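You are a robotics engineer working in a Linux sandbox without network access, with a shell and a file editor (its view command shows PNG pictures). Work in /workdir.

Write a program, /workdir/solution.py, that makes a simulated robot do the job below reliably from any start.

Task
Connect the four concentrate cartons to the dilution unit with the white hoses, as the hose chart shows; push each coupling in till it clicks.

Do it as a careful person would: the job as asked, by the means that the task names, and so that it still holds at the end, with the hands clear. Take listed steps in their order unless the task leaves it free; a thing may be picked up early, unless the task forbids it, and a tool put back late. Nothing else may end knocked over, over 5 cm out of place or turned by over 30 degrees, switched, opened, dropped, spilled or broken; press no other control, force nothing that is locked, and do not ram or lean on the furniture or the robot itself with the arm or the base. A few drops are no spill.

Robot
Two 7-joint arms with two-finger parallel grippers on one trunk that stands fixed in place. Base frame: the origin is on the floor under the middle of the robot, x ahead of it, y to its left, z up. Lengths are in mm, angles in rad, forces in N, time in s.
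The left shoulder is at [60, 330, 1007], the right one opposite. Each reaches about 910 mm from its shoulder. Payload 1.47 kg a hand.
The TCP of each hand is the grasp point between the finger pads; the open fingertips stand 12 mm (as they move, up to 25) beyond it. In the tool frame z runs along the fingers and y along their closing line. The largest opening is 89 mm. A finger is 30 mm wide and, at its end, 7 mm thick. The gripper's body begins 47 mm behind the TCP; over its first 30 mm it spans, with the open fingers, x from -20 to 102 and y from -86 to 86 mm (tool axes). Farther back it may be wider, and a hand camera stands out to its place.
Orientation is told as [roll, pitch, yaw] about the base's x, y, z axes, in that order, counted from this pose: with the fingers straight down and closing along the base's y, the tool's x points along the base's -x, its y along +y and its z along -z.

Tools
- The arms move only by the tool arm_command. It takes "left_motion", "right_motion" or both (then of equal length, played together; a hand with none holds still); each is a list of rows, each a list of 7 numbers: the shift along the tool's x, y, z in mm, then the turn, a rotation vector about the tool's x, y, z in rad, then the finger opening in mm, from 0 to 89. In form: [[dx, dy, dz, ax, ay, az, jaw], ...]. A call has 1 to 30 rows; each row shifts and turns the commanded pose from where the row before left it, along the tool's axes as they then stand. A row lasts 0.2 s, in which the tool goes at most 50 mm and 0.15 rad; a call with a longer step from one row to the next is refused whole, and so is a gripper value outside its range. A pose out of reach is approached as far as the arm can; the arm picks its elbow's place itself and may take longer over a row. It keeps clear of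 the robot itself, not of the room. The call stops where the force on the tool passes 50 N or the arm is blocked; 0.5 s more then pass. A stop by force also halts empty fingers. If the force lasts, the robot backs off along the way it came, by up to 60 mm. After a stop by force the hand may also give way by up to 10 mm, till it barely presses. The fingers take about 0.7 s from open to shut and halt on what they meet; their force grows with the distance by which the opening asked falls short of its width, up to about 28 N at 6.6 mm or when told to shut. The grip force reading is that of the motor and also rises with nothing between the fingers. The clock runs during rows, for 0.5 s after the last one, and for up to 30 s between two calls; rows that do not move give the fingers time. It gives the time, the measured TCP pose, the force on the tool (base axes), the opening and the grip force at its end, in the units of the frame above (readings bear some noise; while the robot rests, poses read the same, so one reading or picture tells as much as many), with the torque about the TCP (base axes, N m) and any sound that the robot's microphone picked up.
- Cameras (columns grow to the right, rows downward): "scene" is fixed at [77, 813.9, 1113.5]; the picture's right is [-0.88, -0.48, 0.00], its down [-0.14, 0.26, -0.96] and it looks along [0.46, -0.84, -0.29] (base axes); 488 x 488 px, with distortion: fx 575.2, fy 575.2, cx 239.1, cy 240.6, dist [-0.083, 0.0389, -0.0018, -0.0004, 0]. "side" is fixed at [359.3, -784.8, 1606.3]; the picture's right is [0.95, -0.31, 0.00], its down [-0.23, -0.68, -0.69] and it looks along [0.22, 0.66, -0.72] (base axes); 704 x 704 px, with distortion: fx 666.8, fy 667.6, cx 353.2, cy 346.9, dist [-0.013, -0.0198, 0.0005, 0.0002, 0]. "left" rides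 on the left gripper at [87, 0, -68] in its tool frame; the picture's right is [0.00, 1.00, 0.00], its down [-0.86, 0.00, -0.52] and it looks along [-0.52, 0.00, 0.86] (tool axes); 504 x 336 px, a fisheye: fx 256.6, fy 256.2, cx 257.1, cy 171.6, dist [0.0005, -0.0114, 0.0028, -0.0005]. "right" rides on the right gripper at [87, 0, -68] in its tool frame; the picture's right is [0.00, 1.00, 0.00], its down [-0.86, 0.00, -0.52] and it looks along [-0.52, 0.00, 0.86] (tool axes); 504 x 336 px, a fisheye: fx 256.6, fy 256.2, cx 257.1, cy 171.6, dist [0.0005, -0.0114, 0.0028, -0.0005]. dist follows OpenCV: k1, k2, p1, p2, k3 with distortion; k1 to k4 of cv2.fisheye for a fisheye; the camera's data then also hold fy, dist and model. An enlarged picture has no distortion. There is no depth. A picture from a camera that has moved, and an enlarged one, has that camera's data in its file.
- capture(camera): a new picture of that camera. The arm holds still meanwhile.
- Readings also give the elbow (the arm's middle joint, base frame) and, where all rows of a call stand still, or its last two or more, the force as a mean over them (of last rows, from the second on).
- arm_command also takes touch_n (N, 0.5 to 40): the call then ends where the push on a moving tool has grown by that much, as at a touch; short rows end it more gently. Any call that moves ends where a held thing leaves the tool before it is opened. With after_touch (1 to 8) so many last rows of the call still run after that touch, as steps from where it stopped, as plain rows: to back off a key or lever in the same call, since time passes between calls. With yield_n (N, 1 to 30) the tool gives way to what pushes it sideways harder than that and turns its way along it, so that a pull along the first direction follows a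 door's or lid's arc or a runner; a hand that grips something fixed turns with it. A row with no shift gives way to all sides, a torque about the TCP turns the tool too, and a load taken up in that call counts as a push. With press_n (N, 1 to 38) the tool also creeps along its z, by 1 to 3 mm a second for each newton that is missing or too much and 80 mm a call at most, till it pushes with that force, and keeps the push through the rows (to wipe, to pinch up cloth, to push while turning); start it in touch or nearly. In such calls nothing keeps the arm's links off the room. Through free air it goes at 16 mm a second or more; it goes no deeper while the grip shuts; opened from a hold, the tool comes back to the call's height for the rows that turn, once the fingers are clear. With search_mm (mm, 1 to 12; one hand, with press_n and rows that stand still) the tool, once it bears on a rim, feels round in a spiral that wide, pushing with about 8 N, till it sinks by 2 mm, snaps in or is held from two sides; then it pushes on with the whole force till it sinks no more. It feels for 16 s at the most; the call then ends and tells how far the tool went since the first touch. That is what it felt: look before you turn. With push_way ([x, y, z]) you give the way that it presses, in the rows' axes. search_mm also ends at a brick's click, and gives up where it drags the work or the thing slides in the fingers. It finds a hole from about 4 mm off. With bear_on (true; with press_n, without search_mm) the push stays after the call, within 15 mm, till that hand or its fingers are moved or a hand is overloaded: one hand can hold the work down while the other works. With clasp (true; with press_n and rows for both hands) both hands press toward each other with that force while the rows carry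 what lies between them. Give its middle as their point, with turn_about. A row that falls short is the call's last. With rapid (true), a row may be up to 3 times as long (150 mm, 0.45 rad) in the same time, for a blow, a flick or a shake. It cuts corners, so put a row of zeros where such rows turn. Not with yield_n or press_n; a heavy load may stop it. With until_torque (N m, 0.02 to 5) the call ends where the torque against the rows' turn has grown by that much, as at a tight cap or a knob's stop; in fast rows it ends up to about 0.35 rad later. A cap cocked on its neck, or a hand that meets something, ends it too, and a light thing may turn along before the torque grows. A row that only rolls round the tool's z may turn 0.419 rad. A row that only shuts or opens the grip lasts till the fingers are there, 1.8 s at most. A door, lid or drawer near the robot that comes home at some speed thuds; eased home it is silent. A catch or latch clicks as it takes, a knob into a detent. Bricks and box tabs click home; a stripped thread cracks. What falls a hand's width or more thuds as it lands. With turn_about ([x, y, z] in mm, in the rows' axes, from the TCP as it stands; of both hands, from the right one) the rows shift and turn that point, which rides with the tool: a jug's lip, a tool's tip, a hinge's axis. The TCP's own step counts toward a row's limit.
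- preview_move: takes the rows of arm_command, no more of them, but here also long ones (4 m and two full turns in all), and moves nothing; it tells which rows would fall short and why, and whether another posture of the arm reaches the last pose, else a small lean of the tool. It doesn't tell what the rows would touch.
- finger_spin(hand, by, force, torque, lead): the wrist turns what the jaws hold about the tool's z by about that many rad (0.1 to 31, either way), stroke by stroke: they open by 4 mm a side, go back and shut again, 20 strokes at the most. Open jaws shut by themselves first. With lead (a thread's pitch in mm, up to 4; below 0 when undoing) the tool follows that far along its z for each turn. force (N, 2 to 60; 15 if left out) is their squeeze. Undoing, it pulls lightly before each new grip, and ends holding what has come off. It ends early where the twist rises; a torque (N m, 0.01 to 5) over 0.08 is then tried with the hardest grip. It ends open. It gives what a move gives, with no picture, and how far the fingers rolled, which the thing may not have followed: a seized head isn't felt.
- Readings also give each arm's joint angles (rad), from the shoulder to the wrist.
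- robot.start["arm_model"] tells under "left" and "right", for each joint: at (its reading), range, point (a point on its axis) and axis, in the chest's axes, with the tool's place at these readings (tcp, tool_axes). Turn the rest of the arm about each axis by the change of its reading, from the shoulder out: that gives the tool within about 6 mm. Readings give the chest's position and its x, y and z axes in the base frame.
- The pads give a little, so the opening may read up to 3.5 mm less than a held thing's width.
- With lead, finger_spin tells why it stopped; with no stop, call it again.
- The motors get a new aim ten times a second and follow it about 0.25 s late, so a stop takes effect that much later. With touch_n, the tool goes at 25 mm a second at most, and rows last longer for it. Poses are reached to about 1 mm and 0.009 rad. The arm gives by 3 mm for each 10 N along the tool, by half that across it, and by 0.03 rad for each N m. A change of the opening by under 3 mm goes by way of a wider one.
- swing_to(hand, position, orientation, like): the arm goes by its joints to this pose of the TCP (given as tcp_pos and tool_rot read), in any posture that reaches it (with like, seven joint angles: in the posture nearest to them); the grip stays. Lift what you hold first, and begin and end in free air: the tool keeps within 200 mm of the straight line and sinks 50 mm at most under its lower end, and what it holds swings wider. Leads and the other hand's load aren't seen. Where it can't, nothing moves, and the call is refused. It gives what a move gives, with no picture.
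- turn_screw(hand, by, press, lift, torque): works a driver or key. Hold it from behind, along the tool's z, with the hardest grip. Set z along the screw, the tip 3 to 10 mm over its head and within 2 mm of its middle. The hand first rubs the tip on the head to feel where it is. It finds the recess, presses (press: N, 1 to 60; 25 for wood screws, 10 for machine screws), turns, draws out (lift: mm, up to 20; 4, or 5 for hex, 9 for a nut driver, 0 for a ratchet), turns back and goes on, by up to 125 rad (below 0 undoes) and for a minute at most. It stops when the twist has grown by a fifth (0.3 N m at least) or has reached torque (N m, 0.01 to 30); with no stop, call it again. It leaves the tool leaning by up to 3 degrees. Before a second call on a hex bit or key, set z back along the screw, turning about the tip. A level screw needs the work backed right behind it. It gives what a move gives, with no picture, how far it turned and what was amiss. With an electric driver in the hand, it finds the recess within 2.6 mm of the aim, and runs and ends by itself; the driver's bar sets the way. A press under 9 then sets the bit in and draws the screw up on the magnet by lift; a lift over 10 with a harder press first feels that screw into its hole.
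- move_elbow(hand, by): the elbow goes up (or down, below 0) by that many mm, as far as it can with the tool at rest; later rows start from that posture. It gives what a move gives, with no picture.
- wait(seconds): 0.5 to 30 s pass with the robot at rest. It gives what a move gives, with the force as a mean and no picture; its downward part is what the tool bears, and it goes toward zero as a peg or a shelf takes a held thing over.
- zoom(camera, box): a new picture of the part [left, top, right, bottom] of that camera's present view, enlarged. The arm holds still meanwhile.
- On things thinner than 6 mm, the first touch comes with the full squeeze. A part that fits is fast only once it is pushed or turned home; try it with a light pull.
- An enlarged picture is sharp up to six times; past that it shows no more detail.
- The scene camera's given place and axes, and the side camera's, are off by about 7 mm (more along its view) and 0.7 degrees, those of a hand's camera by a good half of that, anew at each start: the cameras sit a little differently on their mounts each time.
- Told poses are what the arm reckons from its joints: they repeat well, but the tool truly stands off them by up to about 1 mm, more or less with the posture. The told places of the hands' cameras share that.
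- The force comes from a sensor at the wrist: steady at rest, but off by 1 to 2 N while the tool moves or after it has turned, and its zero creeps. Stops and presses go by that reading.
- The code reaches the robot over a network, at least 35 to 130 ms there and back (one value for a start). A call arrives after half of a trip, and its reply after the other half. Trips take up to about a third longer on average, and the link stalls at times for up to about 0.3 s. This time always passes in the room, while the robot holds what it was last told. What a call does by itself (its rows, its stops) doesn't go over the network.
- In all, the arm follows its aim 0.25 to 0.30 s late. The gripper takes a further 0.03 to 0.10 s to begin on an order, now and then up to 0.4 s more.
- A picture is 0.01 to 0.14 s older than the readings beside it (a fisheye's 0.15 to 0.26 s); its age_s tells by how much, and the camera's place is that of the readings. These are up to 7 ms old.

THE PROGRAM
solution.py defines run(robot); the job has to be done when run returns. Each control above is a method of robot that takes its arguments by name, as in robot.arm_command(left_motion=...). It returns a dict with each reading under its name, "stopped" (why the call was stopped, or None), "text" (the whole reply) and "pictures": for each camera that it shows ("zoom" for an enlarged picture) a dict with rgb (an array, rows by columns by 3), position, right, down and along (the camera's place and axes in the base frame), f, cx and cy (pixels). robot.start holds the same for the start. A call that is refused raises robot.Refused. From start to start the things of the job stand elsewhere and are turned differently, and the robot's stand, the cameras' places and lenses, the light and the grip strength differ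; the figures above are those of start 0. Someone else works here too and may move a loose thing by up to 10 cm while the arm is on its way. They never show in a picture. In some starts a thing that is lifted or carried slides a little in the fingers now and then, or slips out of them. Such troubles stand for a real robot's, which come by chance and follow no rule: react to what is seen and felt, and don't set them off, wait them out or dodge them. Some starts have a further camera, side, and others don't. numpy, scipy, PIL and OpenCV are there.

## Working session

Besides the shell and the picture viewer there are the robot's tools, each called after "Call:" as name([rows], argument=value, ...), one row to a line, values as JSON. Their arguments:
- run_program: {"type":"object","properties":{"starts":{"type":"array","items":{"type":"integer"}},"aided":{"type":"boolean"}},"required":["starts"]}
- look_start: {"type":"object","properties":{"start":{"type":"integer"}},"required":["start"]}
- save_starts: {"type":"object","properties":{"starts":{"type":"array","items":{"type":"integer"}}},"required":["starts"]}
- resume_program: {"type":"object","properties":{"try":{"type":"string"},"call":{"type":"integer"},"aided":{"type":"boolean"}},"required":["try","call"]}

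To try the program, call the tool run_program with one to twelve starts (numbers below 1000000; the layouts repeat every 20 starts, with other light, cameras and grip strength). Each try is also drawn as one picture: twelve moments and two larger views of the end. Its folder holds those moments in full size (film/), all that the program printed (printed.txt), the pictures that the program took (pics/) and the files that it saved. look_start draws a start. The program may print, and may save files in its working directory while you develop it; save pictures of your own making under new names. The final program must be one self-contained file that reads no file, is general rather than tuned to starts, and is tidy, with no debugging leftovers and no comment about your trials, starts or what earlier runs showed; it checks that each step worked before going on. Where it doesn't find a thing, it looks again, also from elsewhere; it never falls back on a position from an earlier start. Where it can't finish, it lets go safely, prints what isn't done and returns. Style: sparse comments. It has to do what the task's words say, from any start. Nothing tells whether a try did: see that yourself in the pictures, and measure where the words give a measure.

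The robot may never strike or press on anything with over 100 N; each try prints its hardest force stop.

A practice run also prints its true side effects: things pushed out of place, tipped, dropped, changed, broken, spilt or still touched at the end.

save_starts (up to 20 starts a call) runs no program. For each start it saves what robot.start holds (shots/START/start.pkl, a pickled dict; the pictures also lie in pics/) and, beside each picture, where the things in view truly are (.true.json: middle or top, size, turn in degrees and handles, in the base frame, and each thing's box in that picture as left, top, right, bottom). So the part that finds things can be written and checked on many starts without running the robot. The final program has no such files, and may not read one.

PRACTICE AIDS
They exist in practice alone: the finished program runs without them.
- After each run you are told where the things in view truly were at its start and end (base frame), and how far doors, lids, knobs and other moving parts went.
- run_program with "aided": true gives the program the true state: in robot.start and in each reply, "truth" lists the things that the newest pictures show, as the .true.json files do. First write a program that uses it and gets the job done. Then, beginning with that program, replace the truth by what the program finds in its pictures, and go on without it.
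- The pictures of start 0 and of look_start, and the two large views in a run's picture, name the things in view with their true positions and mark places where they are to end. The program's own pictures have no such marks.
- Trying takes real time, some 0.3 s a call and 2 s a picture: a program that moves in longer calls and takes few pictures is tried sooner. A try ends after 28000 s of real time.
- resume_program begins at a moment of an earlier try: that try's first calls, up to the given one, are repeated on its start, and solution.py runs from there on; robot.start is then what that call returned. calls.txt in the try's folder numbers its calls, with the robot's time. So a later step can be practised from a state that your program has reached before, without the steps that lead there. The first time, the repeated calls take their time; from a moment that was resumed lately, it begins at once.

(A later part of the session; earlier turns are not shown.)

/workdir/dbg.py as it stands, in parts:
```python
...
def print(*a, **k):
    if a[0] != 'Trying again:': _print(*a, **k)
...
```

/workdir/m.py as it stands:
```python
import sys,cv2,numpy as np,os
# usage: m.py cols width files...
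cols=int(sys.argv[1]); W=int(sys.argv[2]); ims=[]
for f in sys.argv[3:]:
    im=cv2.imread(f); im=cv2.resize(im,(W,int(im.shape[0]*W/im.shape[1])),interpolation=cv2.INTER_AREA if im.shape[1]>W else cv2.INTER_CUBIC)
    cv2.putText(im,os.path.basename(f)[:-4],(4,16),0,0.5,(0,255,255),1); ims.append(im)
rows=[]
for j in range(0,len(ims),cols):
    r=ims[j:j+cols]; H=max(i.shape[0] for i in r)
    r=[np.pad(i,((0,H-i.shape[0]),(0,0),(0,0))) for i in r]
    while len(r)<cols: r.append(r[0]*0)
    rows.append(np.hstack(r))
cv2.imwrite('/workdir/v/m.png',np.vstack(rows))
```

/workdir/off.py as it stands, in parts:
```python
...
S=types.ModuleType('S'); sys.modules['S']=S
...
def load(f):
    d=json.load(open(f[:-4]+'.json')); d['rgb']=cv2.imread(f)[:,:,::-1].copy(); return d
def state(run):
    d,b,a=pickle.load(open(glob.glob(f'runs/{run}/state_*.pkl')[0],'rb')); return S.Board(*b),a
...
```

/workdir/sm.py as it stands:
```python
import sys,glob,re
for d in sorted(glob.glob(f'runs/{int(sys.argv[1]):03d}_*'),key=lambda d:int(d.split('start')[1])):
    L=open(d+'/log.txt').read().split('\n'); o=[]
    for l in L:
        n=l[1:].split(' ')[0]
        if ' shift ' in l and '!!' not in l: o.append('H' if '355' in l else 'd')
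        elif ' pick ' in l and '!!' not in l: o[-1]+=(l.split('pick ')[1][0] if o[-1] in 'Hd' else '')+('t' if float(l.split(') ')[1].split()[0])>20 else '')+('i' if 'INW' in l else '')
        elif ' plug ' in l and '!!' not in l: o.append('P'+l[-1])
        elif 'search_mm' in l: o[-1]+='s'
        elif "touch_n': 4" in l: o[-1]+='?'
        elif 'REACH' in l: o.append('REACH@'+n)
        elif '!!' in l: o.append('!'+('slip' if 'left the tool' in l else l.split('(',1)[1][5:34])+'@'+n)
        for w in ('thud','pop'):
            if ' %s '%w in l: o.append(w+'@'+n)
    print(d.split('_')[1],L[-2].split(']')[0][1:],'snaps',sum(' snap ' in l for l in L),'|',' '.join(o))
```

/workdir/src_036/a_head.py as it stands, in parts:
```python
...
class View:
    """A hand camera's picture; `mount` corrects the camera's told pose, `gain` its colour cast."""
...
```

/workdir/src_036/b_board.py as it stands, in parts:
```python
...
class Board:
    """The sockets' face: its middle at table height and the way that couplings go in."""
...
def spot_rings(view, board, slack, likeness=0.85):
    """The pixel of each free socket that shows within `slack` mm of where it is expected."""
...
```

Call:
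run_program(starts=[100,101,102,103,104,105,106,107,108,109])

```text
start 100: the program ran to its end; ended at 592 s after 367 calls; force stops 0; side effects: none; picture: runs/038_start100/film.png
truly, at the start (base frame, mm): white suction hose middle [380.0, 335.0, 733.0]; orange hose coupling middle [498.0, 365.0, 737.0], turned -85.0 degrees; orange hose coupling middle [501.0, 326.0, 737.0], turned -85.0 degrees; white suction hose middle [476.0, 239.0, 737.0]; orange hose coupling middle [575.0, 300.0, 739.0], turned 130.0 degrees; orange hose coupling middle [591.0, 272.0, 738.0], turned 102.0 degrees; white suction hose middle [461.0, 202.0, 735.0]; orange hose coupling middle [580.0, 208.0, 738.0], turned -97.0 degrees; orange hose coupling middle [580.0, 174.0, 737.0], turned -93.0 degrees; white suction hose middle [468.0, 73.0, 734.0]; orange hose coupling middle [580.0, 119.0, 737.0], turned -77.0 degrees; orange hose coupling middle [589.0, 81.0, 737.0], turned -77.0 degrees; yellow concentrate carton middle [700.0, -44.0, 813.0], turned -90.0 degrees; red concentrate carton middle [700.0, 52.0, 813.0], turned -90.0 degrees; dilution unit middle [700.0, -210.0, 834.0], turned -90.0 degrees; blue spray button middle [670.0, 150.0, 837.0], slid to -0.0 (shut 0.0, open 5.0)
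truly, at the end (base frame, mm): white suction hose middle [541.0, -68.0, 772.0]; orange hose coupling middle [644.0, 51.0, 786.0], turned -89.0 degrees; orange hose coupling middle [644.0, -184.0, 785.0], turned -91.0 degrees; white suction hose middle [536.0, -141.0, 765.0]; orange hose coupling middle [644.0, -44.0, 786.0], turned -89.0 degrees; orange hose coupling middle [644.0, -236.0, 786.0], turned -91.0 degrees; white suction hose middle [545.0, -254.0, 767.0]; orange hose coupling middle [644.0, -376.0, 786.0], turned 89.0 degrees; orange hose coupling middle [644.0, -132.0, 786.0], turned 91.0 degrees; white suction hose middle [536.0, -381.0, 762.0]; orange hose coupling middle [644.0, -288.0, 786.0], turned -89.0 degrees; orange hose coupling middle [644.0, -472.0, 786.0], turned -91.0 degrees
truly, parts that move: blue spray button slides from 0 (shut) to 5 (open) mm: -0 at the start, -0 to -0 on the way, -0 at the end; dip tube of the white head turns from -32 (shut) to 32 (open) degrees: -0.1 at the start, -0.1 to -0.1 on the way, -0.1 at the end; white spray button slides from 0 (shut) to 5 (open) mm: -0 at the start, -0 to -0 on the way, -0 at the end; dip tube of the blue head turns from -32 (shut) to 32 (open) degrees: -0.1 at the start, -0.1 to -0.1 on the way, -0.1 at the end
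plugged 8

start 101: the program ran to its end; ended at 189 s after 123 calls; force stops 0; side effects: none; picture: runs/038_start101/film.png
truly, at the start (base frame, mm): white suction hose middle [427.0, 356.0, 733.0]; orange hose coupling middle [542.0, 316.0, 737.0], turned -118.0 degrees; orange hose coupling middle [524.0, 282.0, 738.0], turned -118.0 degrees; white suction hose middle [576.0, 181.0, 734.0]; orange hose coupling middle [697.0, 184.0, 737.0], turned -98.0 degrees; orange hose coupling middle [692.0, 145.0, 737.0], turned -98.0 degrees; white suction hose middle [395.0, 151.0, 735.0]; orange hose coupling middle [517.0, 141.0, 737.0], turned -104.0 degrees; orange hose coupling middle [503.0, 92.0, 738.0], turned -109.0 degrees; white suction hose middle [475.0, 95.0, 734.0]; orange hose coupling middle [595.0, 71.0, 737.0], turned -110.0 degrees; orange hose coupling middle [581.0, 34.0, 737.0], turned -111.0 degrees; blue spray button middle [670.0, 100.0, 837.0], slid to -0.0 (shut 0.0, open 5.0); blue spray head middle [670.0, 100.0, 805.0], turned 0.0 degrees; yellow concentrate carton middle [700.0, -94.0, 813.0], turned -90.0 degrees; blue-topped spray bottle middle [670.0, 100.0, 776.0], turned 0.0 degrees
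truly, at the end (base frame, mm): white suction hose middle [427.0, 356.0, 733.0]; orange hose coupling middle [542.0, 316.0, 737.0], turned -118.0 degrees; orange hose coupling middle [524.0, 282.0, 738.0], turned -118.0 degrees; white suction hose middle [576.0, 181.0, 734.0]; orange hose coupling middle [697.0, 184.0, 737.0], turned -98.0 degrees; orange hose coupling middle [692.0, 145.0, 737.0], turned -98.0 degrees; white suction hose middle [395.0, 151.0, 735.0]; orange hose coupling middle [517.0, 141.0, 737.0], turned -104.0 degrees; orange hose coupling middle [503.0, 92.0, 738.0], turned -109.0 degrees; white suction hose middle [475.0, 95.0, 734.0]; orange hose coupling middle [595.0, 71.0, 737.0], turned -110.0 degrees; orange hose coupling middle [581.0, 34.0, 737.0], turned -111.0 degrees
truly, parts that move: blue spray button slides from 0 (shut) to 5 (open) mm: -0 at the start, -0 to -0 on the way, -0 at the end
Giving up: the board and its chart could not be measured
Not connected: inlet D and carton 4
Not connected: inlet A and carton 3
Not connected: carton 2 and inlet C
Not connected: carton 1 and inlet B
plugged 0

start 102: the program ran to its end; ended at 584 s after 380 calls; force stops 0; side effects: none; picture: runs/038_start102/film.png
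truly, at the start (base frame, mm): white suction hose middle [386.0, 329.0, 734.0]; orange hose coupling middle [501.0, 368.0, 737.0], turned -80.0 degrees; orange hose coupling middle [508.0, 329.0, 737.0], turned -80.0 degrees; white suction hose middle [425.0, 269.0, 734.0]; orange hose coupling middle [544.0, 292.0, 737.0], turned -88.0 degrees; orange hose coupling middle [546.0, 253.0, 737.0], turned -88.0 degrees; white suction hose middle [353.0, 221.0, 735.0]; orange hose coupling middle [469.0, 229.0, 740.0], turned 102.0 degrees; orange hose coupling middle [470.0, 208.0, 738.0], turned 75.0 degrees; white suction hose middle [429.0, 118.0, 734.0]; orange hose coupling middle [549.0, 134.0, 737.0], turned -91.0 degrees; orange hose coupling middle [547.0, 95.0, 737.0], turned -90.0 degrees; yellow concentrate carton middle [644.0, -71.0, 813.0], turned -92.0 degrees; blue spray button middle [620.0, 150.0, 837.0], slid to -0.0 (shut 0.0, open 5.0); red concentrate carton middle [647.0, 25.0, 813.0], turned -92.0 degrees; blue spray head middle [620.0, 150.0, 805.0], turned 0.0 degrees
truly, at the end (base frame, mm): white suction hose middle [485.0, -89.0, 771.0]; orange hose coupling middle [591.0, 27.0, 785.0], turned -91.0 degrees; orange hose coupling middle [584.0, -209.0, 786.0], turned -92.0 degrees; white suction hose middle [477.0, -162.0, 763.0]; orange hose coupling middle [588.0, -69.0, 785.0], turned -91.0 degrees; orange hose coupling middle [582.0, -261.0, 786.0], turned -92.0 degrees; white suction hose middle [483.0, -276.0, 766.0]; orange hose coupling middle [578.0, -400.0, 786.0], turned 87.0 degrees; orange hose coupling middle [585.0, -157.0, 786.0], turned 90.0 degrees; white suction hose middle [469.0, -402.0, 761.0]; orange hose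 coupling middle [580.0, -313.0, 785.0], turned -90.0 degrees; orange hose coupling middle [575.0, -497.0, 786.0], turned -93.0 degrees; blue concentrate carton middle [632.0, -499.0, 813.0], turned -92.0 degrees; green concentrate carton middle [635.0, -402.0, 813.0], turned -92.0 degrees; white spray button middle [612.0, -655.0, 839.0], slid to -0.0 (shut 0.0, open 5.0); white spray head middle [612.0, -655.0, 807.0], turned 70.0 degrees
truly, parts that move: blue spray button slides from 0 (shut) to 5 (open) mm: -0 at the start, -0 to -0 on the way, -0 at the end; white spray button slides from 0 (shut) to 5 (open) mm: -0 at the start, -0 to -0 on the way, -0 at the end; dip tube of the blue head turns from -32 (shut) to 32 (open) degrees: -0.1 at the start, -0.1 to -0.1 on the way, -0.1 at the end
plugged 8

start 103: the program ran to its end; ended at 628 s after 393 calls; force stops 0; side effects: none; picture: runs/038_start103/film.png
truly, at the start (base frame, mm): white suction hose middle [399.0, 427.0, 734.0]; orange hose coupling middle [520.0, 419.0, 737.0], turned -103.0 degrees; orange hose coupling middle [512.0, 381.0, 737.0], turned -103.0 degrees; white suction hose middle [456.0, 295.0, 735.0]; orange hose coupling middle [571.0, 337.0, 737.0], turned -78.0 degrees; orange hose coupling middle [575.0, 305.0, 737.0], turned -75.0 degrees; white suction hose middle [454.0, 245.0, 736.0]; orange hose coupling middle [572.0, 250.0, 738.0], turned -97.0 degrees; orange hose coupling middle [574.0, 227.0, 737.0], turned -90.0 degrees; white suction hose middle [469.0, 175.0, 734.0]; orange hose coupling middle [590.0, 187.0, 737.0], turned -94.0 degrees; orange hose coupling middle [587.0, 148.0, 737.0], turned -94.0 degrees; yellow concentrate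 carton middle [700.0, 6.0, 813.0], turned -90.0 degrees; red concentrate carton middle [700.0, 102.0, 813.0], turned -90.0 degrees; blue spray button middle [670.0, 200.0, 837.0], slid to -0.0 (shut 0.0, open 5.0); blue spray head middle [670.0, 200.0, 805.0], turned 0.0 degrees
truly, at the end (base frame, mm): white suction hose middle [541.0, -19.0, 772.0]; orange hose coupling middle [644.0, 102.0, 785.0], turned -88.0 degrees; orange hose coupling middle [645.0, -134.0, 786.0], turned -90.0 degrees; white suction hose middle [536.0, -89.0, 768.0]; orange hose coupling middle [644.0, -186.0, 785.0], turned 90.0 degrees; orange hose coupling middle [644.0, 5.0, 786.0], turned 91.0 degrees; white suction hose middle [545.0, -204.0, 766.0]; orange hose coupling middle [644.0, -325.0, 786.0], turned 88.0 degrees; orange hose coupling middle [644.0, -83.0, 785.0], turned 92.0 degrees; white suction hose middle [536.0, -332.0, 761.0]; orange hose coupling middle [644.0, -239.0, 786.0], turned -88.0 degrees; orange hose coupling middle [645.0, -422.0, 786.0], turned -91.0 degrees; white spray button middle [662.0, -605.0, 839.0], slid to -0.0 (shut 0.0, open 5.0); white spray head middle [662.0, -605.0, 807.0], turned 70.0 degrees
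truly, parts that move: blue spray button slides from 0 (shut) to 5 (open) mm: -0 at the start, -0 to -0 on the way, -0 at the end; white spray button slides from 0 (shut) to 5 (open) mm: -0 at the start, -0 to -0 on the way, -0 at the end; dip tube of the white head turns from -32 (shut) to 32 (open) degrees: -0.1 at the start, -0.1 to -0.1 on the way, -0.1 at the end; dip tube of the blue head turns from -32 (shut) to 32 (open) degrees: -0.1 at the start, -0.1 to -0.1 on the way, -0.1 at the end
plugged 8

start 104: the program ran to its end; ended at 1195 s after 983 calls; force stops 0; side effects: none; picture: runs/038_start104/film.png
truly, at the start (base frame, mm): white suction hose middle [582.0, 350.0, 734.0]; orange hose coupling middle [678.0, 299.0, 737.0], turned -106.0 degrees; orange hose coupling middle [668.0, 262.0, 737.0], turned -106.0 degrees; white suction hose middle [421.0, 309.0, 734.0]; orange hose coupling middle [533.0, 355.0, 737.0], turned -80.0 degrees; orange hose coupling middle [543.0, 318.0, 737.0], turned -76.0 degrees; white suction hose middle [356.0, 241.0, 731.0]; orange hose coupling middle [473.0, 232.0, 738.0], turned 90.0 degrees; orange hose coupling middle [469.0, 209.0, 739.0], turned 70.0 degrees; white suction hose middle [455.0, 174.0, 734.0]; orange hose coupling middle [574.0, 197.0, 737.0], turned -88.0 degrees; orange hose coupling middle [575.0, 158.0, 737.0], turned -88.0 degrees; sponge middle [690.0, 370.0, 746.0]; blue spray button middle [670.0, 200.0, 837.0], slid to -0.0 (shut 0.0, open 5.0); blue spray head middle [670.0, 200.0, 805.0], turned 0.0 degrees; blue-topped spray bottle middle [670.0, 200.0, 776.0], turned 0.0 degrees
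truly, at the end (base frame, mm): white suction hose middle [537.0, -100.0, 764.0]; orange hose coupling middle [640.0, -185.0, 785.0], turned 89.0 degrees; orange hose coupling middle [643.0, 6.0, 785.0], turned 91.0 degrees; white suction hose middle [421.0, 309.0, 734.0]; orange hose coupling middle [533.0, 354.0, 738.0], turned -79.0 degrees; orange hose coupling middle [543.0, 318.0, 737.0], turned -76.0 degrees; white suction hose middle [545.0, -204.0, 766.0]; orange hose coupling middle [644.0, -326.0, 786.0], turned 89.0 degrees; orange hose coupling middle [643.0, -83.0, 786.0], turned 92.0 degrees; white suction hose middle [535.0, -331.0, 760.0]; orange hose coupling middle [643.0, -239.0, 785.0], turned -89.0 degrees; orange hose coupling middle [643.0, -422.0, 785.0], turned -91.0 degrees; white spray button middle [662.0, -605.0, 839.0], slid to -0.0 (shut 0.0, open 5.0); white spray head middle [662.0, -605.0, 807.0], turned 70.0 degrees
truly, parts that move: blue spray button slides from 0 (shut) to 5 (open) mm: -0 at the start, -0 to -0 on the way, -0 at the end; white spray button slides from 0 (shut) to 5 (open) mm: -0 at the start, -0 to -0 on the way, -0 at the end; dip tube of the blue head turns from -32 (shut) to 32 (open) degrees: -0.1 at the start, -0.1 to -0.1 on the way, -0.1 at the end; dip tube of the white head turns from -32 (shut) to 32 (open) degrees: -0.1 at the start, -0.1 to -0.1 on the way, -0.1 at the end
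Not connected: carton 2 and inlet C
Not connected: carton 1 and inlet B
plugged 5

start 105: the program ran to its end; ended at 663 s after 401 calls; force stops 0; side effects: none; picture: runs/038_start105/film.png
truly, at the start (base frame, mm): white suction hose middle [520.0, 278.0, 734.0]; orange hose coupling middle [641.0, 274.0, 737.0], turned -101.0 degrees; orange hose coupling middle [634.0, 236.0, 737.0], turned -101.0 degrees; white suction hose middle [520.0, 159.0, 738.0]; orange hose coupling middle [634.0, 196.0, 738.0], turned -79.0 degrees; orange hose coupling middle [635.0, 188.0, 753.0], turned -68.0 degrees; white suction hose middle [593.0, 154.0, 734.0]; orange hose coupling middle [717.0, 153.0, 737.0], turned -99.0 degrees; orange hose coupling middle [704.0, 113.0, 737.0], turned -96.0 degrees; white suction hose middle [493.0, 29.0, 734.0]; orange hose coupling middle [614.0, 42.0, 737.0], turned -93.0 degrees; orange hose coupling middle [612.0, 3.0, 737.0], turned -93.0 degrees
truly, at the end (base frame, mm): white suction hose middle [591.0, -167.0, 771.0]; orange hose coupling middle [694.0, -48.0, 786.0], turned -90.0 degrees; orange hose coupling middle [694.0, -284.0, 786.0], turned -90.0 degrees; white suction hose middle [585.0, -241.0, 763.0]; orange hose coupling middle [694.0, -144.0, 786.0], turned -89.0 degrees; orange hose coupling middle [693.0, -336.0, 785.0], turned -91.0 degrees; white suction hose middle [596.0, -355.0, 766.0]; orange hose coupling middle [694.0, -476.0, 786.0], turned 89.0 degrees; orange hose coupling middle [694.0, -233.0, 786.0], turned 91.0 degrees; white suction hose middle [585.0, -481.0, 761.0]; orange hose coupling middle [693.0, -389.0, 785.0], turned -89.0 degrees; orange hose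 coupling middle [693.0, -572.0, 786.0], turned -91.0 degrees
truly, parts that move: blue spray button slides from 0 (shut) to 5 (open) mm: -0 at the start, -0 to -0 on the way, -0 at the end; white spray button slides from 0 (shut) to 5 (open) mm: -0 at the start, -0 to -0 on the way, -0 at the end; dip tube of the white head turns from -32 (shut) to 32 (open) degrees: -0.1 at the start, -0.1 to -0.1 on the way, -0.1 at the end; dip tube of the blue head turns from -32 (shut) to 32 (open) degrees: -0.1 at the start, -0.1 to -0.1 on the way, -0.1 at the end
plugged 8

start 106: the program ran to its end; ended at 777 s after 497 calls; force stops 0; side effects: none; picture: runs/038_start106/film.png
truly, at the start (base frame, mm): white suction hose middle [366.0, 267.0, 737.0]; orange hose coupling middle [450.0, 348.0, 739.0], turned 139.0 degrees; orange hose coupling middle [475.0, 316.0, 738.0], turned 110.0 degrees; white suction hose middle [408.0, 210.0, 734.0]; orange hose coupling middle [526.0, 217.0, 737.0], turned -96.0 degrees; orange hose coupling middle [529.0, 195.0, 737.0], turned -90.0 degrees; white suction hose middle [360.0, 103.0, 736.0]; orange hose coupling middle [463.0, 165.0, 738.0], turned -66.0 degrees; orange hose coupling middle [476.0, 139.0, 738.0], turned -67.0 degrees; white suction hose middle [428.0, 74.0, 735.0]; orange hose coupling middle [549.0, 86.0, 738.0], turned -94.0 degrees; orange hose coupling middle [546.0, 43.0, 738.0], turned -96.0 degrees; yellow concentrate carton middle [649.0, -113.0, 813.0], turned -91.0 degrees; red concentrate carton middle [651.0, -17.0, 813.0], turned -91.0 degrees; blue spray button middle [620.0, 100.0, 837.0], slid to -0.0 (shut 0.0, open 5.0); blue spray head middle [620.0,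 100.0, 805.0], turned 0.0 degrees
truly, at the end (base frame, mm): white suction hose middle [490.0, -131.0, 774.0]; orange hose coupling middle [589.0, -251.0, 785.0], turned 88.0 degrees; orange hose coupling middle [595.0, -16.0, 786.0], turned 89.0 degrees; white suction hose middle [482.0, -204.0, 768.0]; orange hose coupling middle [588.0, -303.0, 785.0], turned 88.0 degrees; orange hose coupling middle [593.0, -112.0, 786.0], turned 89.0 degrees; white suction hose middle [486.0, -320.0, 769.0]; orange hose coupling middle [590.0, -200.0, 786.0], turned -89.0 degrees; orange hose coupling middle [584.0, -443.0, 786.0], turned -93.0 degrees; white suction hose middle [477.0, -445.0, 765.0]; orange hose coupling middle [582.0, -539.0, 786.0], turned 88.0 degrees; orange hose coupling middle [587.0, -356.0, 785.0], turned 90.0 degrees; green concentrate carton middle [642.0, -445.0, 813.0], turned -91.0 degrees; blue concentrate carton middle [640.0, -541.0, 813.0], turned -91.0 degrees; white spray button middle [613.0, -705.0, 839.0], slid to -0.0 (shut 0.0, open 5.0)
truly, parts that move: blue spray button slides from 0 (shut) to 5 (open) mm: -0 at the start, -0 to -0 on the way, -0 at the end; white spray button slides from 0 (shut) to 5 (open) mm: -0 at the start, -0 to -0 on the way, -0 at the end; dip tube of the blue head turns from -32 (shut) to 32 (open) degrees: -0.1 at the start, -0.1 to -0.1 on the way, -0.1 at the end
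plugged 8

start 107: the program ran to its end; ended at 653 s after 387 calls; force stops 0; side effects: none; picture: runs/038_start107/film.png
truly, at the start (base frame, mm): white suction hose middle [447.0, 280.0, 733.0]; orange hose coupling middle [569.0, 276.0, 737.0], turned -101.0 degrees; orange hose coupling middle [561.0, 238.0, 737.0], turned -101.0 degrees; white suction hose middle [644.0, 134.0, 735.0]; orange hose coupling middle [745.0, 142.0, 737.0], turned -65.0 degrees; orange hose coupling middle [761.0, 107.0, 737.0], turned -65.0 degrees; white suction hose middle [529.0, 89.0, 734.0]; orange hose coupling middle [647.0, 118.0, 737.0], turned -86.0 degrees; orange hose coupling middle [650.0, 79.0, 737.0], turned -85.0 degrees; white suction hose middle [438.0, 35.0, 733.0]; orange hose coupling middle [560.0, 40.0, 737.0], turned -97.0 degrees; orange hose coupling middle [555.0, 1.0, 737.0], turned -97.0 degrees; blue spray button middle [720.0, 50.0, 837.0], slid to -0.0 (shut 0.0, open 5.0); blue spray head middle [720.0, 50.0, 805.0], turned 0.0 degrees; blue-topped spray bottle middle [720.0, 50.0, 776.0], turned 0.0 degrees; sponge middle [740.0, 220.0, 746.0]
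truly, at the end (base frame, mm): white suction hose middle [592.0, -167.0, 769.0]; orange hose coupling middle [694.0, -49.0, 786.0], turned -89.0 degrees; orange hose coupling middle [694.0, -284.0, 786.0], turned -90.0 degrees; white suction hose middle [591.0, -227.0, 766.0]; orange hose coupling middle [694.0, -145.0, 786.0], turned -88.0 degrees; orange hose coupling middle [693.0, -336.0, 785.0], turned -90.0 degrees; white suction hose middle [596.0, -356.0, 763.0]; orange hose coupling middle [694.0, -476.0, 786.0], turned 89.0 degrees; orange hose coupling middle [693.0, -233.0, 785.0], turned 92.0 degrees; white suction hose middle [585.0, -482.0, 761.0]; orange hose coupling middle [694.0, -389.0, 785.0], turned -89.0 degrees; orange hose coupling middle [694.0, -572.0, 786.0], turned -91.0 degrees
truly, parts that move: blue spray button slides from 0 (shut) to 5 (open) mm: -0 at the start, -0 to -0 on the way, -0 at the end; dip tube of the white head turns from -32 (shut) to 32 (open) degrees: -0.1 at the start, -0.1 to -0.1 on the way, -0.1 at the end; white spray button slides from 0 (shut) to 5 (open) mm: -0 at the start, -0 to -0 on the way, -0 at the end; dip tube of the blue head turns from -32 (shut) to 32 (open) degrees: -0.1 at the start, -0.1 to -0.1 on the way, -0.1 at the end
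plugged 8

start 108: the program ran to its end; ended at 762 s after 476 calls; force stops 0; side effects: none; picture: runs/038_start108/film.png
truly, at the start (base frame, mm): white suction hose middle [344.0, 310.0, 734.0]; orange hose coupling middle [466.0, 319.0, 737.0], turned -95.0 degrees; orange hose coupling middle [462.0, 280.0, 737.0], turned -95.0 degrees; white suction hose middle [424.0, 231.0, 734.0]; orange hose coupling middle [544.0, 244.0, 737.0], turned -93.0 degrees; orange hose coupling middle [542.0, 205.0, 737.0], turned -93.0 degrees; white suction hose middle [341.0, 126.0, 734.0]; orange hose coupling middle [455.0, 165.0, 737.0], turned -80.0 degrees; orange hose coupling middle [462.0, 127.0, 737.0], turned -80.0 degrees; white suction hose middle [413.0, 81.0, 734.0]; orange hose coupling middle [536.0, 92.0, 737.0], turned -111.0 degrees; orange hose coupling middle [522.0, 55.0, 737.0], turned -111.0 degrees; yellow concentrate carton middle [650.0, -94.0, 813.0], turned -90.0 degrees; blue spray button middle [620.0, 100.0, 837.0], slid to -0.0 (shut 0.0, open 5.0); red concentrate carton middle [650.0, 2.0, 813.0], turned -90.0 degrees; blue spray head middle [620.0, 100.0, 805.0], turned 0.0 degrees
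truly, at the end (base frame, mm): white suction hose middle [493.0, -117.0, 769.0]; orange hose coupling middle [595.0, 2.0, 786.0], turned -90.0 degrees; orange hose coupling middle [595.0, -234.0, 786.0], turned -90.0 degrees; white suction hose middle [487.0, -191.0, 764.0]; orange hose coupling middle [595.0, -94.0, 786.0], turned -89.0 degrees; orange hose coupling middle [595.0, -286.0, 786.0], turned -91.0 degrees; white suction hose middle [495.0, -306.0, 764.0]; orange hose coupling middle [595.0, -183.0, 786.0], turned -88.0 degrees; orange hose coupling middle [595.0, -426.0, 786.0], turned -91.0 degrees; white suction hose middle [488.0, -441.0, 760.0]; orange hose coupling middle [594.0, -338.0, 785.0], turned -88.0 degrees; orange hose coupling middle [595.0, -522.0, 786.0], turned -91.0 degrees; green concentrate carton middle [653.0, -426.0, 813.0], turned -90.0 degrees; blue concentrate carton middle [653.0, -522.0, 813.0], turned -90.0 degrees; white spray button middle [613.0, -705.0, 839.0], slid to -0.0 (shut 0.0, open 5.0)
truly, parts that move: blue spray button slides from 0 (shut) to 5 (open) mm: -0 at the start, -0 to -0 on the way, -0 at the end; white spray button slides from 0 (shut) to 5 (open) mm: -0 at the start, -0 to -0 on the way, -0 at the end; dip tube of the white head turns from -32 (shut) to 32 (open) degrees: -0.1 at the start, -0.1 to -0.1 on the way, -0.1 at the end; dip tube of the blue head turns from -32 (shut) to 32 (open) degrees: -0.1 at the start, -0.1 to -0.1 on the way, -0.1 at the end
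plugged 8

start 109: the program ran to its end; ended at 577 s after 367 calls; force stops 0; side effects: none; picture: runs/038_start109/film.png
truly, at the start (base frame, mm): white suction hose middle [410.0, 419.0, 734.0]; orange hose coupling middle [531.0, 417.0, 737.0], turned -100.0 degrees; orange hose coupling middle [524.0, 379.0, 737.0], turned -100.0 degrees; white suction hose middle [419.0, 314.0, 734.0]; orange hose coupling middle [539.0, 336.0, 737.0], turned -89.0 degrees; orange hose coupling middle [540.0, 297.0, 737.0], turned -89.0 degrees; white suction hose middle [413.0, 251.0, 734.0]; orange hose coupling middle [535.0, 253.0, 737.0], turned -98.0 degrees; orange hose coupling middle [529.0, 214.0, 737.0], turned -98.0 degrees; white suction hose middle [437.0, 144.0, 734.0]; orange hose coupling middle [555.0, 173.0, 737.0], turned -85.0 degrees; orange hose coupling middle [558.0, 134.0, 737.0], turned -85.0 degrees; blue spray button middle [670.0, 200.0, 837.0], slid to -0.0 (shut 0.0, open 5.0); blue spray head middle [670.0, 200.0, 805.0], turned 0.0 degrees
truly, at the end (base frame, mm): white suction hose middle [541.0, -17.0, 768.0]; orange hose coupling middle [644.0, 102.0, 785.0], turned -89.0 degrees; orange hose coupling middle [644.0, -134.0, 786.0], turned -90.0 degrees; white suction hose middle [536.0, -91.0, 764.0]; orange hose coupling middle [644.0, 6.0, 786.0], turned -90.0 degrees; orange hose coupling middle [644.0, -186.0, 786.0], turned -90.0 degrees; white suction hose middle [544.0, -205.0, 765.0]; orange hose coupling middle [644.0, -83.0, 786.0], turned -89.0 degrees; orange hose coupling middle [643.0, -326.0, 786.0], turned -92.0 degrees; white suction hose middle [536.0, -330.0, 761.0]; orange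 hose coupling middle [644.0, -238.0, 786.0], turned -89.0 degrees; orange hose coupling middle [644.0, -422.0, 786.0], turned -91.0 degrees; white spray button middle [662.0, -605.0, 839.0], slid to -0.0 (shut 0.0, open 5.0); white spray head middle [662.0, -605.0, 807.0], turned 70.0 degrees
truly, parts that move: blue spray button slides from 0 (shut) to 5 (open) mm: -0 at the start, -0 to -0 on the way, -0 at the end; white spray button slides from 0 (shut) to 5 (open) mm: -0 at the start, -0 to -0 on the way, -0 at the end; dip tube of the white head turns from -32 (shut) to 32 (open) degrees: -0.1 at the start, -0.1 to -0.1 on the way, -0.1 at the end; dip tube of the blue head turns from -32 (shut) to 32 (open) degrees: -0.1 at the start, -0.1 to -0.1 on the way, -0.1 at the end
plugged 8
```

```bash
cd /workdir && python sm.py 038 | cut -c1-500; cat runs/038_start101/log.txt | cut -c1-220; cat runs/038_start101/calls.txt | cut -c1-100 | sed -n 20,45p
```

```text
start100 367 592s snaps 8 | dr P5i P7s Hlt drt P2 P6s dlt !fingers did not close on the @223 dlt P1s P4s dl P0s P3
start101 123 189s snaps 0 | !few sockets show to measure t@41 !few sockets show to measure t@81 !few sockets show to measure t@121
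start102 380 584s snaps 8 | dr P5i !slip@80 P5i P7 Hlt drt P2s P6 dl P1 P4s dl P0 P3
start103 393 628s snaps 8 | dr P5i P7s Hlt drt P2 P6 Hlt drt P1s drt P4 dl P0 P3s
start104 983 1195s snaps 5 | dr P5i P7 Hlt drt P2 drt P6s Hlti dr P1s P4s !coupling did not click')@316 !hose's free end does not show@361 !hose's free end does not show@406 !hose's free end does not show@451 !hose's free end does not show@495 !hose's free end does not show@539 !hose's free end does not show@584 !hose's free end does not show@628 !hose's free end does not show@673 !hose's free end does not show@718 !hose's free end does not show@762 !hose's free end does not show@806 !hose's fre
start105 401 663s snaps 8 | REACH@34 dr P5i P7i Hlt drt P2is P6 dlt !fingers did not close on the @227 dlt dr P1i P4 REACH@322 dl REACH@343 P0 P3
start106 497 777s snaps 8 | Hrt drt !fingers did not get down to t@77 Hrti Hrti P5 P7is dr P2i P6 !slip@243 P6 !slip@262 drt !fingers did not close on the @280 drt P6 Hlt Hrt P1s P4 Hlt P0s P3
start107 387 653s snaps 8 | REACH@34 dr P5i P7i Hlt drt P2is P6s Hlt dr P1i P4 dl P0 P3
start108 476 762s snaps 8 | dr P5i P7i !fingers did not get down to t@105 drt !fingers did not get down to t@124 drt !fingers did not get down to t@141 drti !fingers did not get down to t@163 drt !ped in row 9 (right hand): th@184 drt dr P7s dr P2i P6s dr P1s P4s dl P0s P3s
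start109 367 577s snaps 8 | dr P5is P7 dr P2 !slip@151 dr P2 P6 dl P1 P4 dl P0 P3
[8 12s]     cmd r {'touch_n': 3} [109.4  61.5  25.7] F [0.1, 0.0, 0.1] w 20.4  stopped in row 11 (right hand): the force on the tool changed by as mu
[23 36s] calib [ 654.8 -260.4  730.1] -0.001 [-0.3 -4.4 -2.3 -5.7  2.2 -1. ]
[41 61s]   !! calibrate Trouble('too few sockets show to measure the board')
[41 61s]   let_go [211.3 250.  320.6] 88.8
[48 73s]     cmd r {'touch_n': 3} [108.6  61.7  25.7] F [0.1, -0.3, 0.5] w 19.6  stopped in row 10 (right hand): the force on the tool changed by as mu
[63 98s] calib [ 654.6 -260.2  729.8] -0.001 [-0.  -5.1 -2.3 -6.4  1.8 -1.1]
[81 122s]   !! calibrate Trouble('too few sockets show to measure the board')
[81 122s]   let_go [210.2 249.9 320.4] 88.8
[88 134s]     cmd r {'touch_n': 3} [108.6  60.5  26. ] F [-0.1, 0.5, -0.2] w 20.4  stopped in row 10 (right hand): the force on the tool changed by as mu
[103 159s] calib [ 654.8 -259.8  729.9] -0.005 [ 1.  -4.7 -2.1 -5.8 -0.6  1.4]
[121 184s]   !! calibrate Trouble('too few sockets show to measure the board')
[121 184s]   let_go [210.5 249.9 320.2] 88.8
[121 184s]   let_go [210.5 249.9 320.2] 88.8
[123 189s] END []
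20 31.5 s arm_command
21 35.0 s swing_to
22 36.5 s wait
23 36.7 s capture
24 38.1 s arm_command
25 39.5 s wait
26 39.7 s capture
27 42.0 s arm_command
28 43.5 s swing_to
29 46.9 s arm_command
30 48.4 s wait
31 48.5 s capture
32 50.2 s arm_command
33 51.7 s wait
34 51.9 s capture
35 53.5 s arm_command
36 55.1 s wait
37 55.3 s capture
38 57.2 s arm_command
39 59.6 s swing_to
40 61.0 s wait
41 61.2 s capture
42 64.3 s arm_command
43 66.1 s swing_to
44 68.2 s arm_command
45 69.6 s wait
```

```bash
cd /workdir && ls runs/038_start101/pics | head -30; cat pic.py; cat off.py | head -40; python m.py 2 756 $(ls runs/038_start101/pics/*left.png | sed -n 2,5p)
```

```text
000_left.json
000_left.png
000_right.json
000_right.png
000_scene.json
000_scene.png
000_side.json
000_side.png
007_right.json
007_right.png
016_right.json
016_right.png
020_right.json
020_right.png
024_right.json
024_right.png
029_right.json
029_right.png
032_right.json
032_right.png
039_left.json
039_left.png
042_left.json
042_left.png
046_left.json
046_left.png
051_left.json
051_left.png
057_right.json
057_right.png
import sys,glob,os
def pic(run,call):
    R='runs/'+run; P=sorted(glob.glob(R+'/pics/*.png'),key=lambda p:int(os.path.basename(p).split('_')[0])); P=[p for p in P if '/000_' not in p]
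    n=sum(1 for l in open(R+'/calls.txt') if l.split()[0].isdigit() and int(l.split()[0])<=int(call) and l.split()[-1] in('capture','zoom'))
    return P[n-1]
if __name__=='__main__': print(pic(*sys.argv[1:]))
# offline replay of surveys
import glob,re,pickle,json,cv2,numpy as np,time,sys,types
from pic import pic
S=types.ModuleType('S'); sys.modules['S']=S
exec(''.join(open(f).read() for f in sorted(glob.glob('/workdir/src/*.py'))),S.__dict__)
def load(f):
    d=json.load(open(f[:-4]+'.json')); d['rgb']=cv2.imread(f)[:,:,::-1].copy(); return d
def state(run):
    d,b,a=pickle.load(open(glob.glob(f'runs/{run}/state_*.pkl')[0],'rb')); return S.Board(*b),a
def surveys(run):
    return [(int(m[1]),m[2],float(m[3]),l.count('(')) for l in open(f'runs/{run}/log.txt') if (m:=re.match(r'\[(\d+) \d+s\]\s+survey (\w) (-?\d+)',l))]
def draw(view,board,C,low,high):
    im = view.sample(S.level_grid(low, high, board.table + 4, 1.)[:490, :540]).clip(0, 255).astype(np.uint8)
    for k, c in enumerate(C):
        col = [(255,0,0),(0,255,0),(0,128,255),(255,0,255),(0,255,255),(255,255,0),(0,0,255),(128,0,255)][min(k, C.index(c.mate)) % 8] if c.mate in C else (0, 0, 0)
        for p in c.leg: cv2.circle(im, tuple(int(round(x)) for x in (p - low)[1::-1]), 1, col, -1)
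        cv2.line(im, *[tuple(int(round(x)) for x in (p - low)[1::-1]) for p in c.along([-15, 25])], (0, 0, 255) if c.is_right else (255, 255, 255), 1)
    return im[::-1, ::-1, ::-1].copy()
def get(run,call):
    board,a=state(run); _,h,left,_=[s for s in surveys(run) if s[0]==call][0]; h={'l':'left','r':'right'}[h]
    wide,near=[S.View(load(pic(run,c)),a['mount'][h],a['gain'][h]) for c in (call-1,call)]
    region=S.corners(board.place(155,left,0),np.array([245,270,0]))
    pl=S.orange_places(wide,board,region[0],region[-1])
    return wide,board,S.find_couplings(near,board,pl.min(0)-45,pl.max(0)+45),region[0],region[-1]
if __name__=='__main__':
    ims=[]
    for s in sys.argv[1:]:
        run,call=s.split(':'); a=get(run,int(call)); t=time.time(); S.trace_hoses(*a); print(s,round(time.time()-t,1))
        im=draw(*a)[70:440]; cv2.putText(im,s,(3,14),0,.5,(0,255,255)); ims.append(im)
    while len(ims)%3: ims.append(ims[0]*0)
    cv2.imwrite('v/m.png',np.vstack([np.hstack(ims[i:i+3]) for i in range(0,len(ims),3)]))
```

View /workdir/v/m.png

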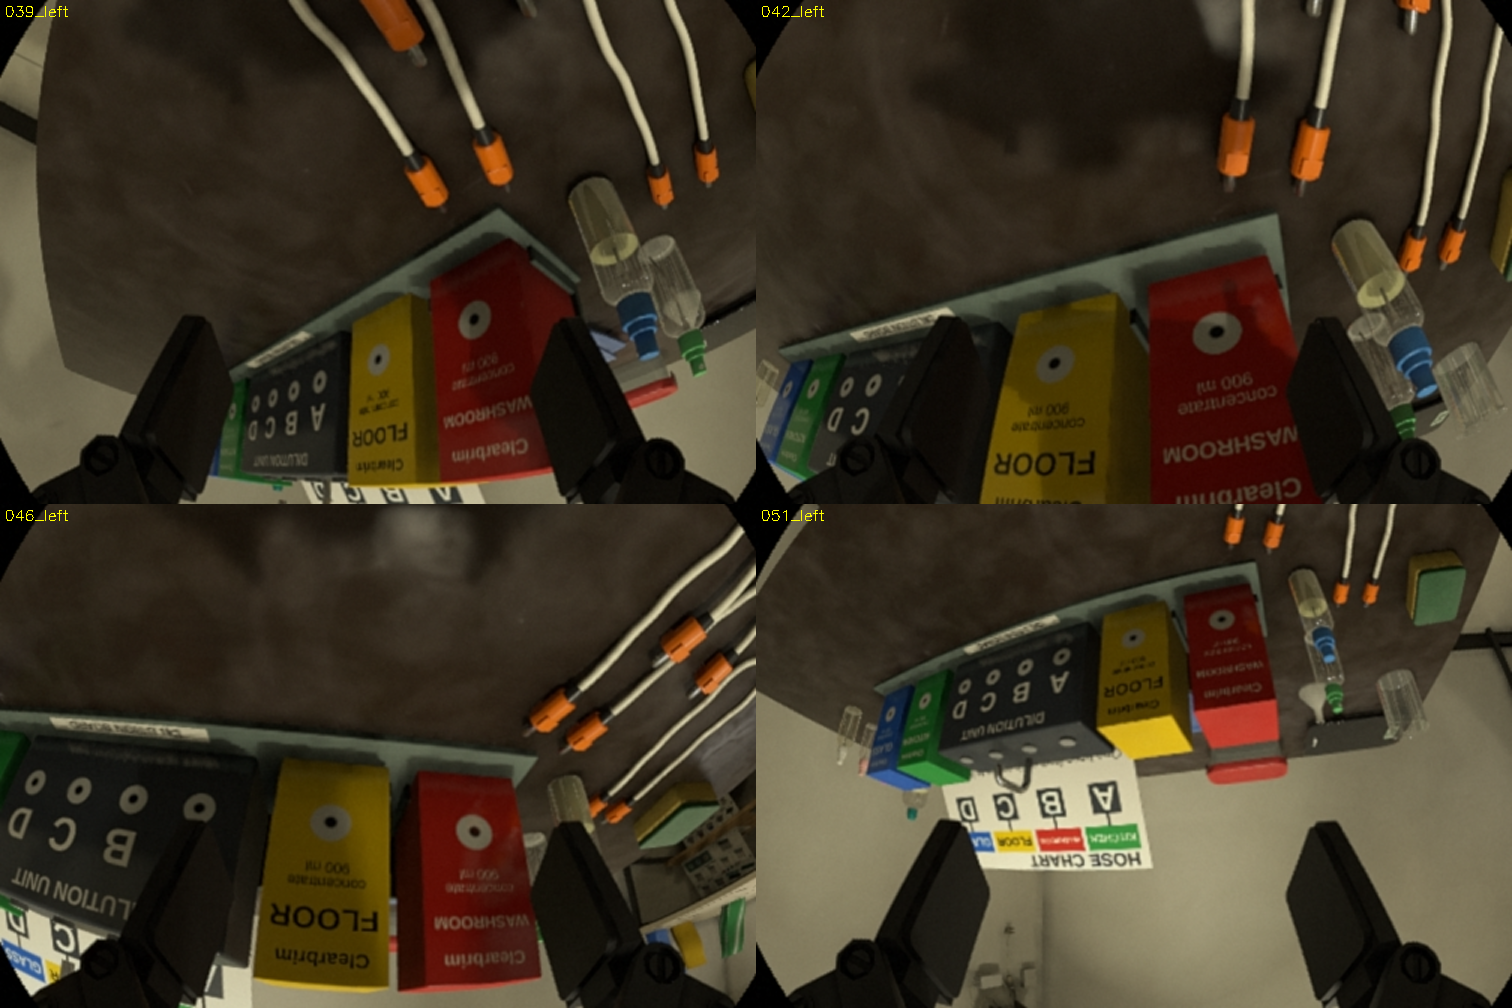

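```bash
cd /workdir && cat > t.py <<'EOF'
from off import *
import os
def matches(view,board,slack=22):
    out={}
    for lk in (0.95,.92,0.9,.88,0.85,.83,0.8,0.75,0.7,0.6):
        for i in S.spot_rings(view,board,slack,lk): out.setdefault(i,lk)
    return dict(sorted(out.items()))
b=S.Board(np.array([654.8,-260.4,730.1]),-0.001)
for f in sorted(glob.glob('runs/038_start101/pics/*_left.png'))[1:5]: print(f,matches(S.View(load(f)),b))
for f in sorted(glob.glob('runs/038_start101/pics/*_right.png'))[2:6]: print(f,matches(S.View(load(f)),b))
for r in sorted(glob.glob('runs/03[568]_*')+glob.glob('runs/029_*')):
    run=r[5:]
    if not glob.glob(r+'/state_*'): continue
    b,a=state(run)
    key=lambda p:int(os.path.basename(p).split('_')[0])
    L=sorted(glob.glob(r+'/pics/*_left.png'),key=key)[1:5]; R=sorted(glob.glob(r+'/pics/*_right.png'),key=key)[2:6]
    print(run,[[len(S.spot_rings(S.View(load(f)),b,22,lk)) for f in X] for lk in (.85,.78) for X in (R,L)])
EOF
python t.py
```

```text
runs/038_start101/pics/039_left.png {0: 0.75, 1: 0.8, 2: 0.92, 3: 0.9}
runs/038_start101/pics/042_left.png {0: 0.6, 1: 0.75}
runs/038_start101/pics/046_left.png {0: 0.75, 1: 0.75, 2: 0.92, 3: 0.95, 4: 0.95}
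runs/038_start101/pics/051_left.png {0: 0.8, 1: 0.85, 2: 0.92, 3: 0.95, 4: 0.92, 5: 0.92, 6: 0.8}
runs/038_start101/pics/016_right.png {0: 0.9, 1: 0.92, 2: 0.95, 3: 0.95, 4: 0.95, 5: 0.95}
runs/038_start101/pics/020_right.png {0: 0.92, 1: 0.92, 2: 0.92, 3: 0.92, 4: 0.92, 6: 0.9}
runs/038_start101/pics/024_right.png {0: 0.92, 2: 0.95, 3: 0.95, 4: 0.95, 5: 0.95, 6: 0.9}
runs/038_start101/pics/029_right.png {0: 0.9, 1: 0.9, 2: 0.95, 3: 0.95, 4: 0.95, 5: 0.95, 6: 0.9, 7: 0.83}
029_start23 [[6, 6, 6, 7], [4, 4, 6, 7], [6, 6, 6, 8], [4, 4, 6, 8]]
029_start25 [[6, 6, 6, 7], [4, 3, 4, 6], [7, 7, 7, 8], [4, 4, 5, 7]]
029_start30 [[6, 6, 6, 8], [3, 1, 4, 5], [6, 6, 6, 8], [4, 3, 6, 7]]
029_start32 [[4, 3, 5, 6], [4, 4, 6, 7], [7, 5, 6, 7], [4, 4, 6, 8]]
029_start35 [[6, 6, 6, 8], [4, 4, 6, 7], [6, 6, 6, 8], [4, 4, 6, 8]]
029_start36 [[6, 6, 6, 7], [4, 3, 4, 7], [6, 6, 6, 8], [4, 4, 5, 7]]
029_start37 [[6, 5, 6, 7], [4, 3, 4, 7], [7, 6, 6, 7], [4, 4, 5, 8]]
029_start42 [[6, 5, 6, 7], [4, 4, 6, 7], [7, 6, 6, 8], [4, 4, 6, 7]]
029_start64 [[5, 4, 4, 6], [3, 3, 6, 6], [7, 6, 6, 7], [4, 4, 6, 8]]
029_start66 [[6, 6, 6, 7], [3, 3, 5, 6], [6, 6, 6, 8], [4, 4, 6, 7]]
035_start40 [[6, 6, 6, 7], [4, 4, 6, 8], [6, 6, 6, 8], [4, 4, 6, 8]]
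035_start47 [[7, 6, 7, 8], [4, 4, 5, 6], [7, 7, 7, 8], [4, 4, 5, 8]]
035_start48 [[6, 7, 6, 7], [4, 4, 6, 6], [6, 7, 6, 8], [4, 4, 6, 8]]
035_start49 [[7, 6, 6, 7], [3, 2, 6, 6], [7, 6, 6, 8], [4, 4, 6, 7]]
035_start51 [[7, 6, 6, 7], [4, 4, 6, 6], [7, 6, 7, 8], [4, 4, 6, 8]]
035_start53 [[5, 3, 5, 5], [4, 4, 6, 7], [7, 6, 7, 7], [4, 4, 6, 8]]
035_start54 [[6, 6, 6, 7], [4, 4, 5, 8], [6, 6, 6, 8], [4, 4, 6, 8]]
035_start58 [[6, 6, 6, 7], [3, 2, 4, 7], [6, 6, 6, 8], [4, 3, 5, 8]]
035_start59 [[6, 6, 6, 8], [4, 3, 5, 7], [6, 7, 6, 8], [4, 4, 6, 8]]
035_start61 [[6, 6, 6, 7], [4, 4, 6, 7], [7, 6, 6, 7], [4, 4, 6, 8]]
036_start43 [[6, 6, 6, 7], [4, 4, 6, 8], [6, 6, 6, 8], [4, 4, 6, 8]]
036_start45 [[5, 5, 6, 7], [4, 4, 4, 7], [7, 6, 6, 8], [4, 4, 6, 8]]
036_start50 [[6, 6, 6, 7], [4, 4, 6, 6], [6, 6, 6, 7], [4, 4, 6, 8]]
036_start52 [[6, 6, 6, 7], [4, 3, 6, 7], [6, 6, 6, 8], [4, 4, 6, 8]]
036_start55 [[6, 6, 6, 7], [4, 4, 5, 8], [6, 7, 6, 8], [4, 4, 6, 8]]
036_start56 [[7, 6, 6, 7], [3, 3, 4, 7], [7, 7, 6, 8], [4, 4, 5, 8]]
036_start57 [[6, 6, 6, 7], [4, 4, 5, 8], [6, 6, 6, 8], [4, 4, 5, 8]]
036_start62 [[6, 3, 5, 5], [4, 4, 6, 6], [7, 6, 7, 7], [4, 4, 6, 7]]
036_start84 [[6, 6, 6, 7], [4, 4, 6, 6], [6, 7, 6, 8], [4, 4, 6, 8]]
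036_start86 [[6, 5, 6, 7], [4, 4, 6, 7], [6, 6, 6, 7], [4, 4, 6, 7]]
038_start100 [[6, 6, 6, 7], [3, 4, 6, 6], [6, 6, 6, 8], [4, 4, 6, 8]]
038_start102 [[7, 6, 6, 7], [3, 2, 6, 6], [7, 7, 6, 8], [4, 3, 6, 7]]
038_start103 [[6, 6, 6, 7], [3, 3, 6, 7], [6, 6, 6, 7], [4, 4, 6, 8]]
038_start104 [[6, 6, 6, 7], [3, 4, 6, 6], [6, 6, 6, 8], [4, 4, 6, 8]]
038_start105 [[6, 5, 6, 7], [4, 4, 5, 7], [7, 7, 6, 8], [4, 4, 5, 8]]
038_start106 [[6, 6, 6, 7], [3, 3, 6, 6], [6, 6, 6, 7], [4, 4, 6, 7]]
038_start107 [[6, 6, 6, 7], [4, 4, 5, 6], [6, 6, 6, 7], [4, 4, 5, 8]]
038_start108 [[6, 6, 6, 7], [4, 4, 6, 6], [6, 6, 7, 8], [4, 4, 6, 8]]
038_start109 [[6, 6, 6, 7], [4, 4, 6, 8], [6, 6, 6, 8], [4, 4, 6, 8]]
```

```bash
cd /workdir && awk -F'[][ ]' '$2>=255 && $2<=365' runs/038_start104/log.txt | cut -c1-220
```

```text
[256 412s]   pick r (99,286,-40° 0.83 R) 8.0 [6.5 6.5] ss0 
[259 418s]     aim [0.1 0.5 0. ] -0.8
[261 420s]     cmd r {'touch_n': 3} [107.9 293.8  31. ] F [-0.1, 0.1, 0.0] w 27.5  None
[262 422s]     cmd r {'touch_n': 3} [107.8 294.   26.9] F [0.0, 0.0, 0.5] w 27.5  stopped in row 7 (right hand): the force on the tool changed by as muc
[264 426s]     shut 14.8
[264 426s]     held 14.8 [107.7 294.   28.1]
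[265 431s]   let_go [ 97.3 117.5  43.1] 14.8
[266 431s]     cmd r {'touch_n': 3} [ 97.9 117.6  28.3] F [0.0, 0.2, 0.2] w 14.8  None
[269 436s] STEP (1,) [2, 5, 6, 7]
[275 442s]   survey r 207 (86,120,1° 0.84 R) (156,226,37° 0.79 L) (111,480,14° 0.86 R) (122,516,9° 0.84 L)
[276 442s]   plug 1
[276 442s]   pick r (156,226,37° 0.79 L) 8.0 [6.5 6.5] ss0 
[279 449s]     aim [-1.4 -1.4  0. ] -1.2
[281 451s]     cmd r {'touch_n': 3} [168.  216.8  30.4] F [-0.1, 0.0, 0.0] w 28.4  None
[282 453s]     cmd r {'touch_n': 3} [167.8 217.   27.1] F [-0.2, 0.0, 0.5] w 28.4  stopped in row 6 (right hand): the force on the tool changed by as muc
[284 457s]     shut 14.8
[284 457s]     held 14.8 [168.  217.   28.2]
[287 461s]     ring 0.3
[287 461s]     pitch 0.06
[289 464s]     touching [ 36.6 166.3  76.4]
[290 464s]     cmd r {'touch_n': 5} [ 36.3 166.4  76.9] F [-0.5, -0.3, 0.1] w 14.8  stopped in row 5 (right hand): the force on the tool changed by as muc
[291 466s]     cmd r {'press_n': 26, 'search_mm': 7} [ 20.  166.6  78.3] F [-1.5, 0.1, -0.8] w 14.8 snap stopped in row 6 (right hand): it sank and bears again, or is held fro
[293 472s] STEP (1, 4) [1, 2, 5, 6, 7]
[298 476s]   survey r 146 (47,138,-36° 0.81 ?)
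[299 476s]   plug 4
[299 476s]   pick r (47,138,-36° 0.81 ?) 8.0 [6.5 1. ] ss8 
[302 481s]     aim [0. 0. 0.] 0.0
[304 483s]     cmd r {'touch_n': 6} [ 58.5 142.5  49.3] F [0.4, -1.9, -0.1] w 22.3  None
[305 484s]     cmd r {'touch_n': 6} [ 57.4 144.1  34.5] F [-0.2, -1.5, 5.3] w 22.3  None
[306 486s]     cmd r {'touch_n': 6} [ 57.3 143.6  30.5] F [-1.2, -2.6, 4.0] w 22.0  stopped in row 9 (right hand): the force on the tool changed by as muc
[308 490s]     shut 14.8
[308 490s]     held 14.8 [ 58.9 142.8  32.7]
[311 494s]     ring 0.6
[311 494s]     pitch 0.00
[313 498s]     touching [ 37.9 -25.4  80.2]
[314 498s]     cmd r {'touch_n': 5} [ 32.9 -25.2  80.5] F [2.9, 0.2, -0.7] w 13.9  stopped in row 7 (right hand): the force on the tool changed by as muc
[315 500s]     cmd r {'press_n': 26} [ 28.9 -26.   78.3] F [-24.5, -3.7, 8.4] w 11.3  None
[316 501s]     cmd r {'press_n': 26, 'search_mm': 7} [ 19.3 -34.3  90.2] F [0.0, -0.3, 0.2] w 0.0  stopped in row 6 (right hand): the held thing left the tool; the comma
[316 516s]   !! plug Trouble('the coupling did not click')
[316 516s]   let_go [ 19.3 -34.3  90.2] 0.0
[318 518s] STEP (1, 4) [1, 2, 5, 6, 7]
[323 522s]   survey r 146
[327 525s]   survey r 14
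[332 532s]   survey l 146
[336 535s]   survey l 14
[342 542s]   survey r 146
[346 545s]   survey r 14
[351 549s]   survey r 146
[355 552s]   survey r 14
[361 559s]   check [1, 2, 5, 6, 7]
[361 559s]   !! finish_hose Trouble("the hose's free end does not show")
[361 559s]   let_go [ 130.2 -130.1  260.6] 88.4
[361 559s] STEP (1, 4) [1, 2, 5, 6, 7]
```

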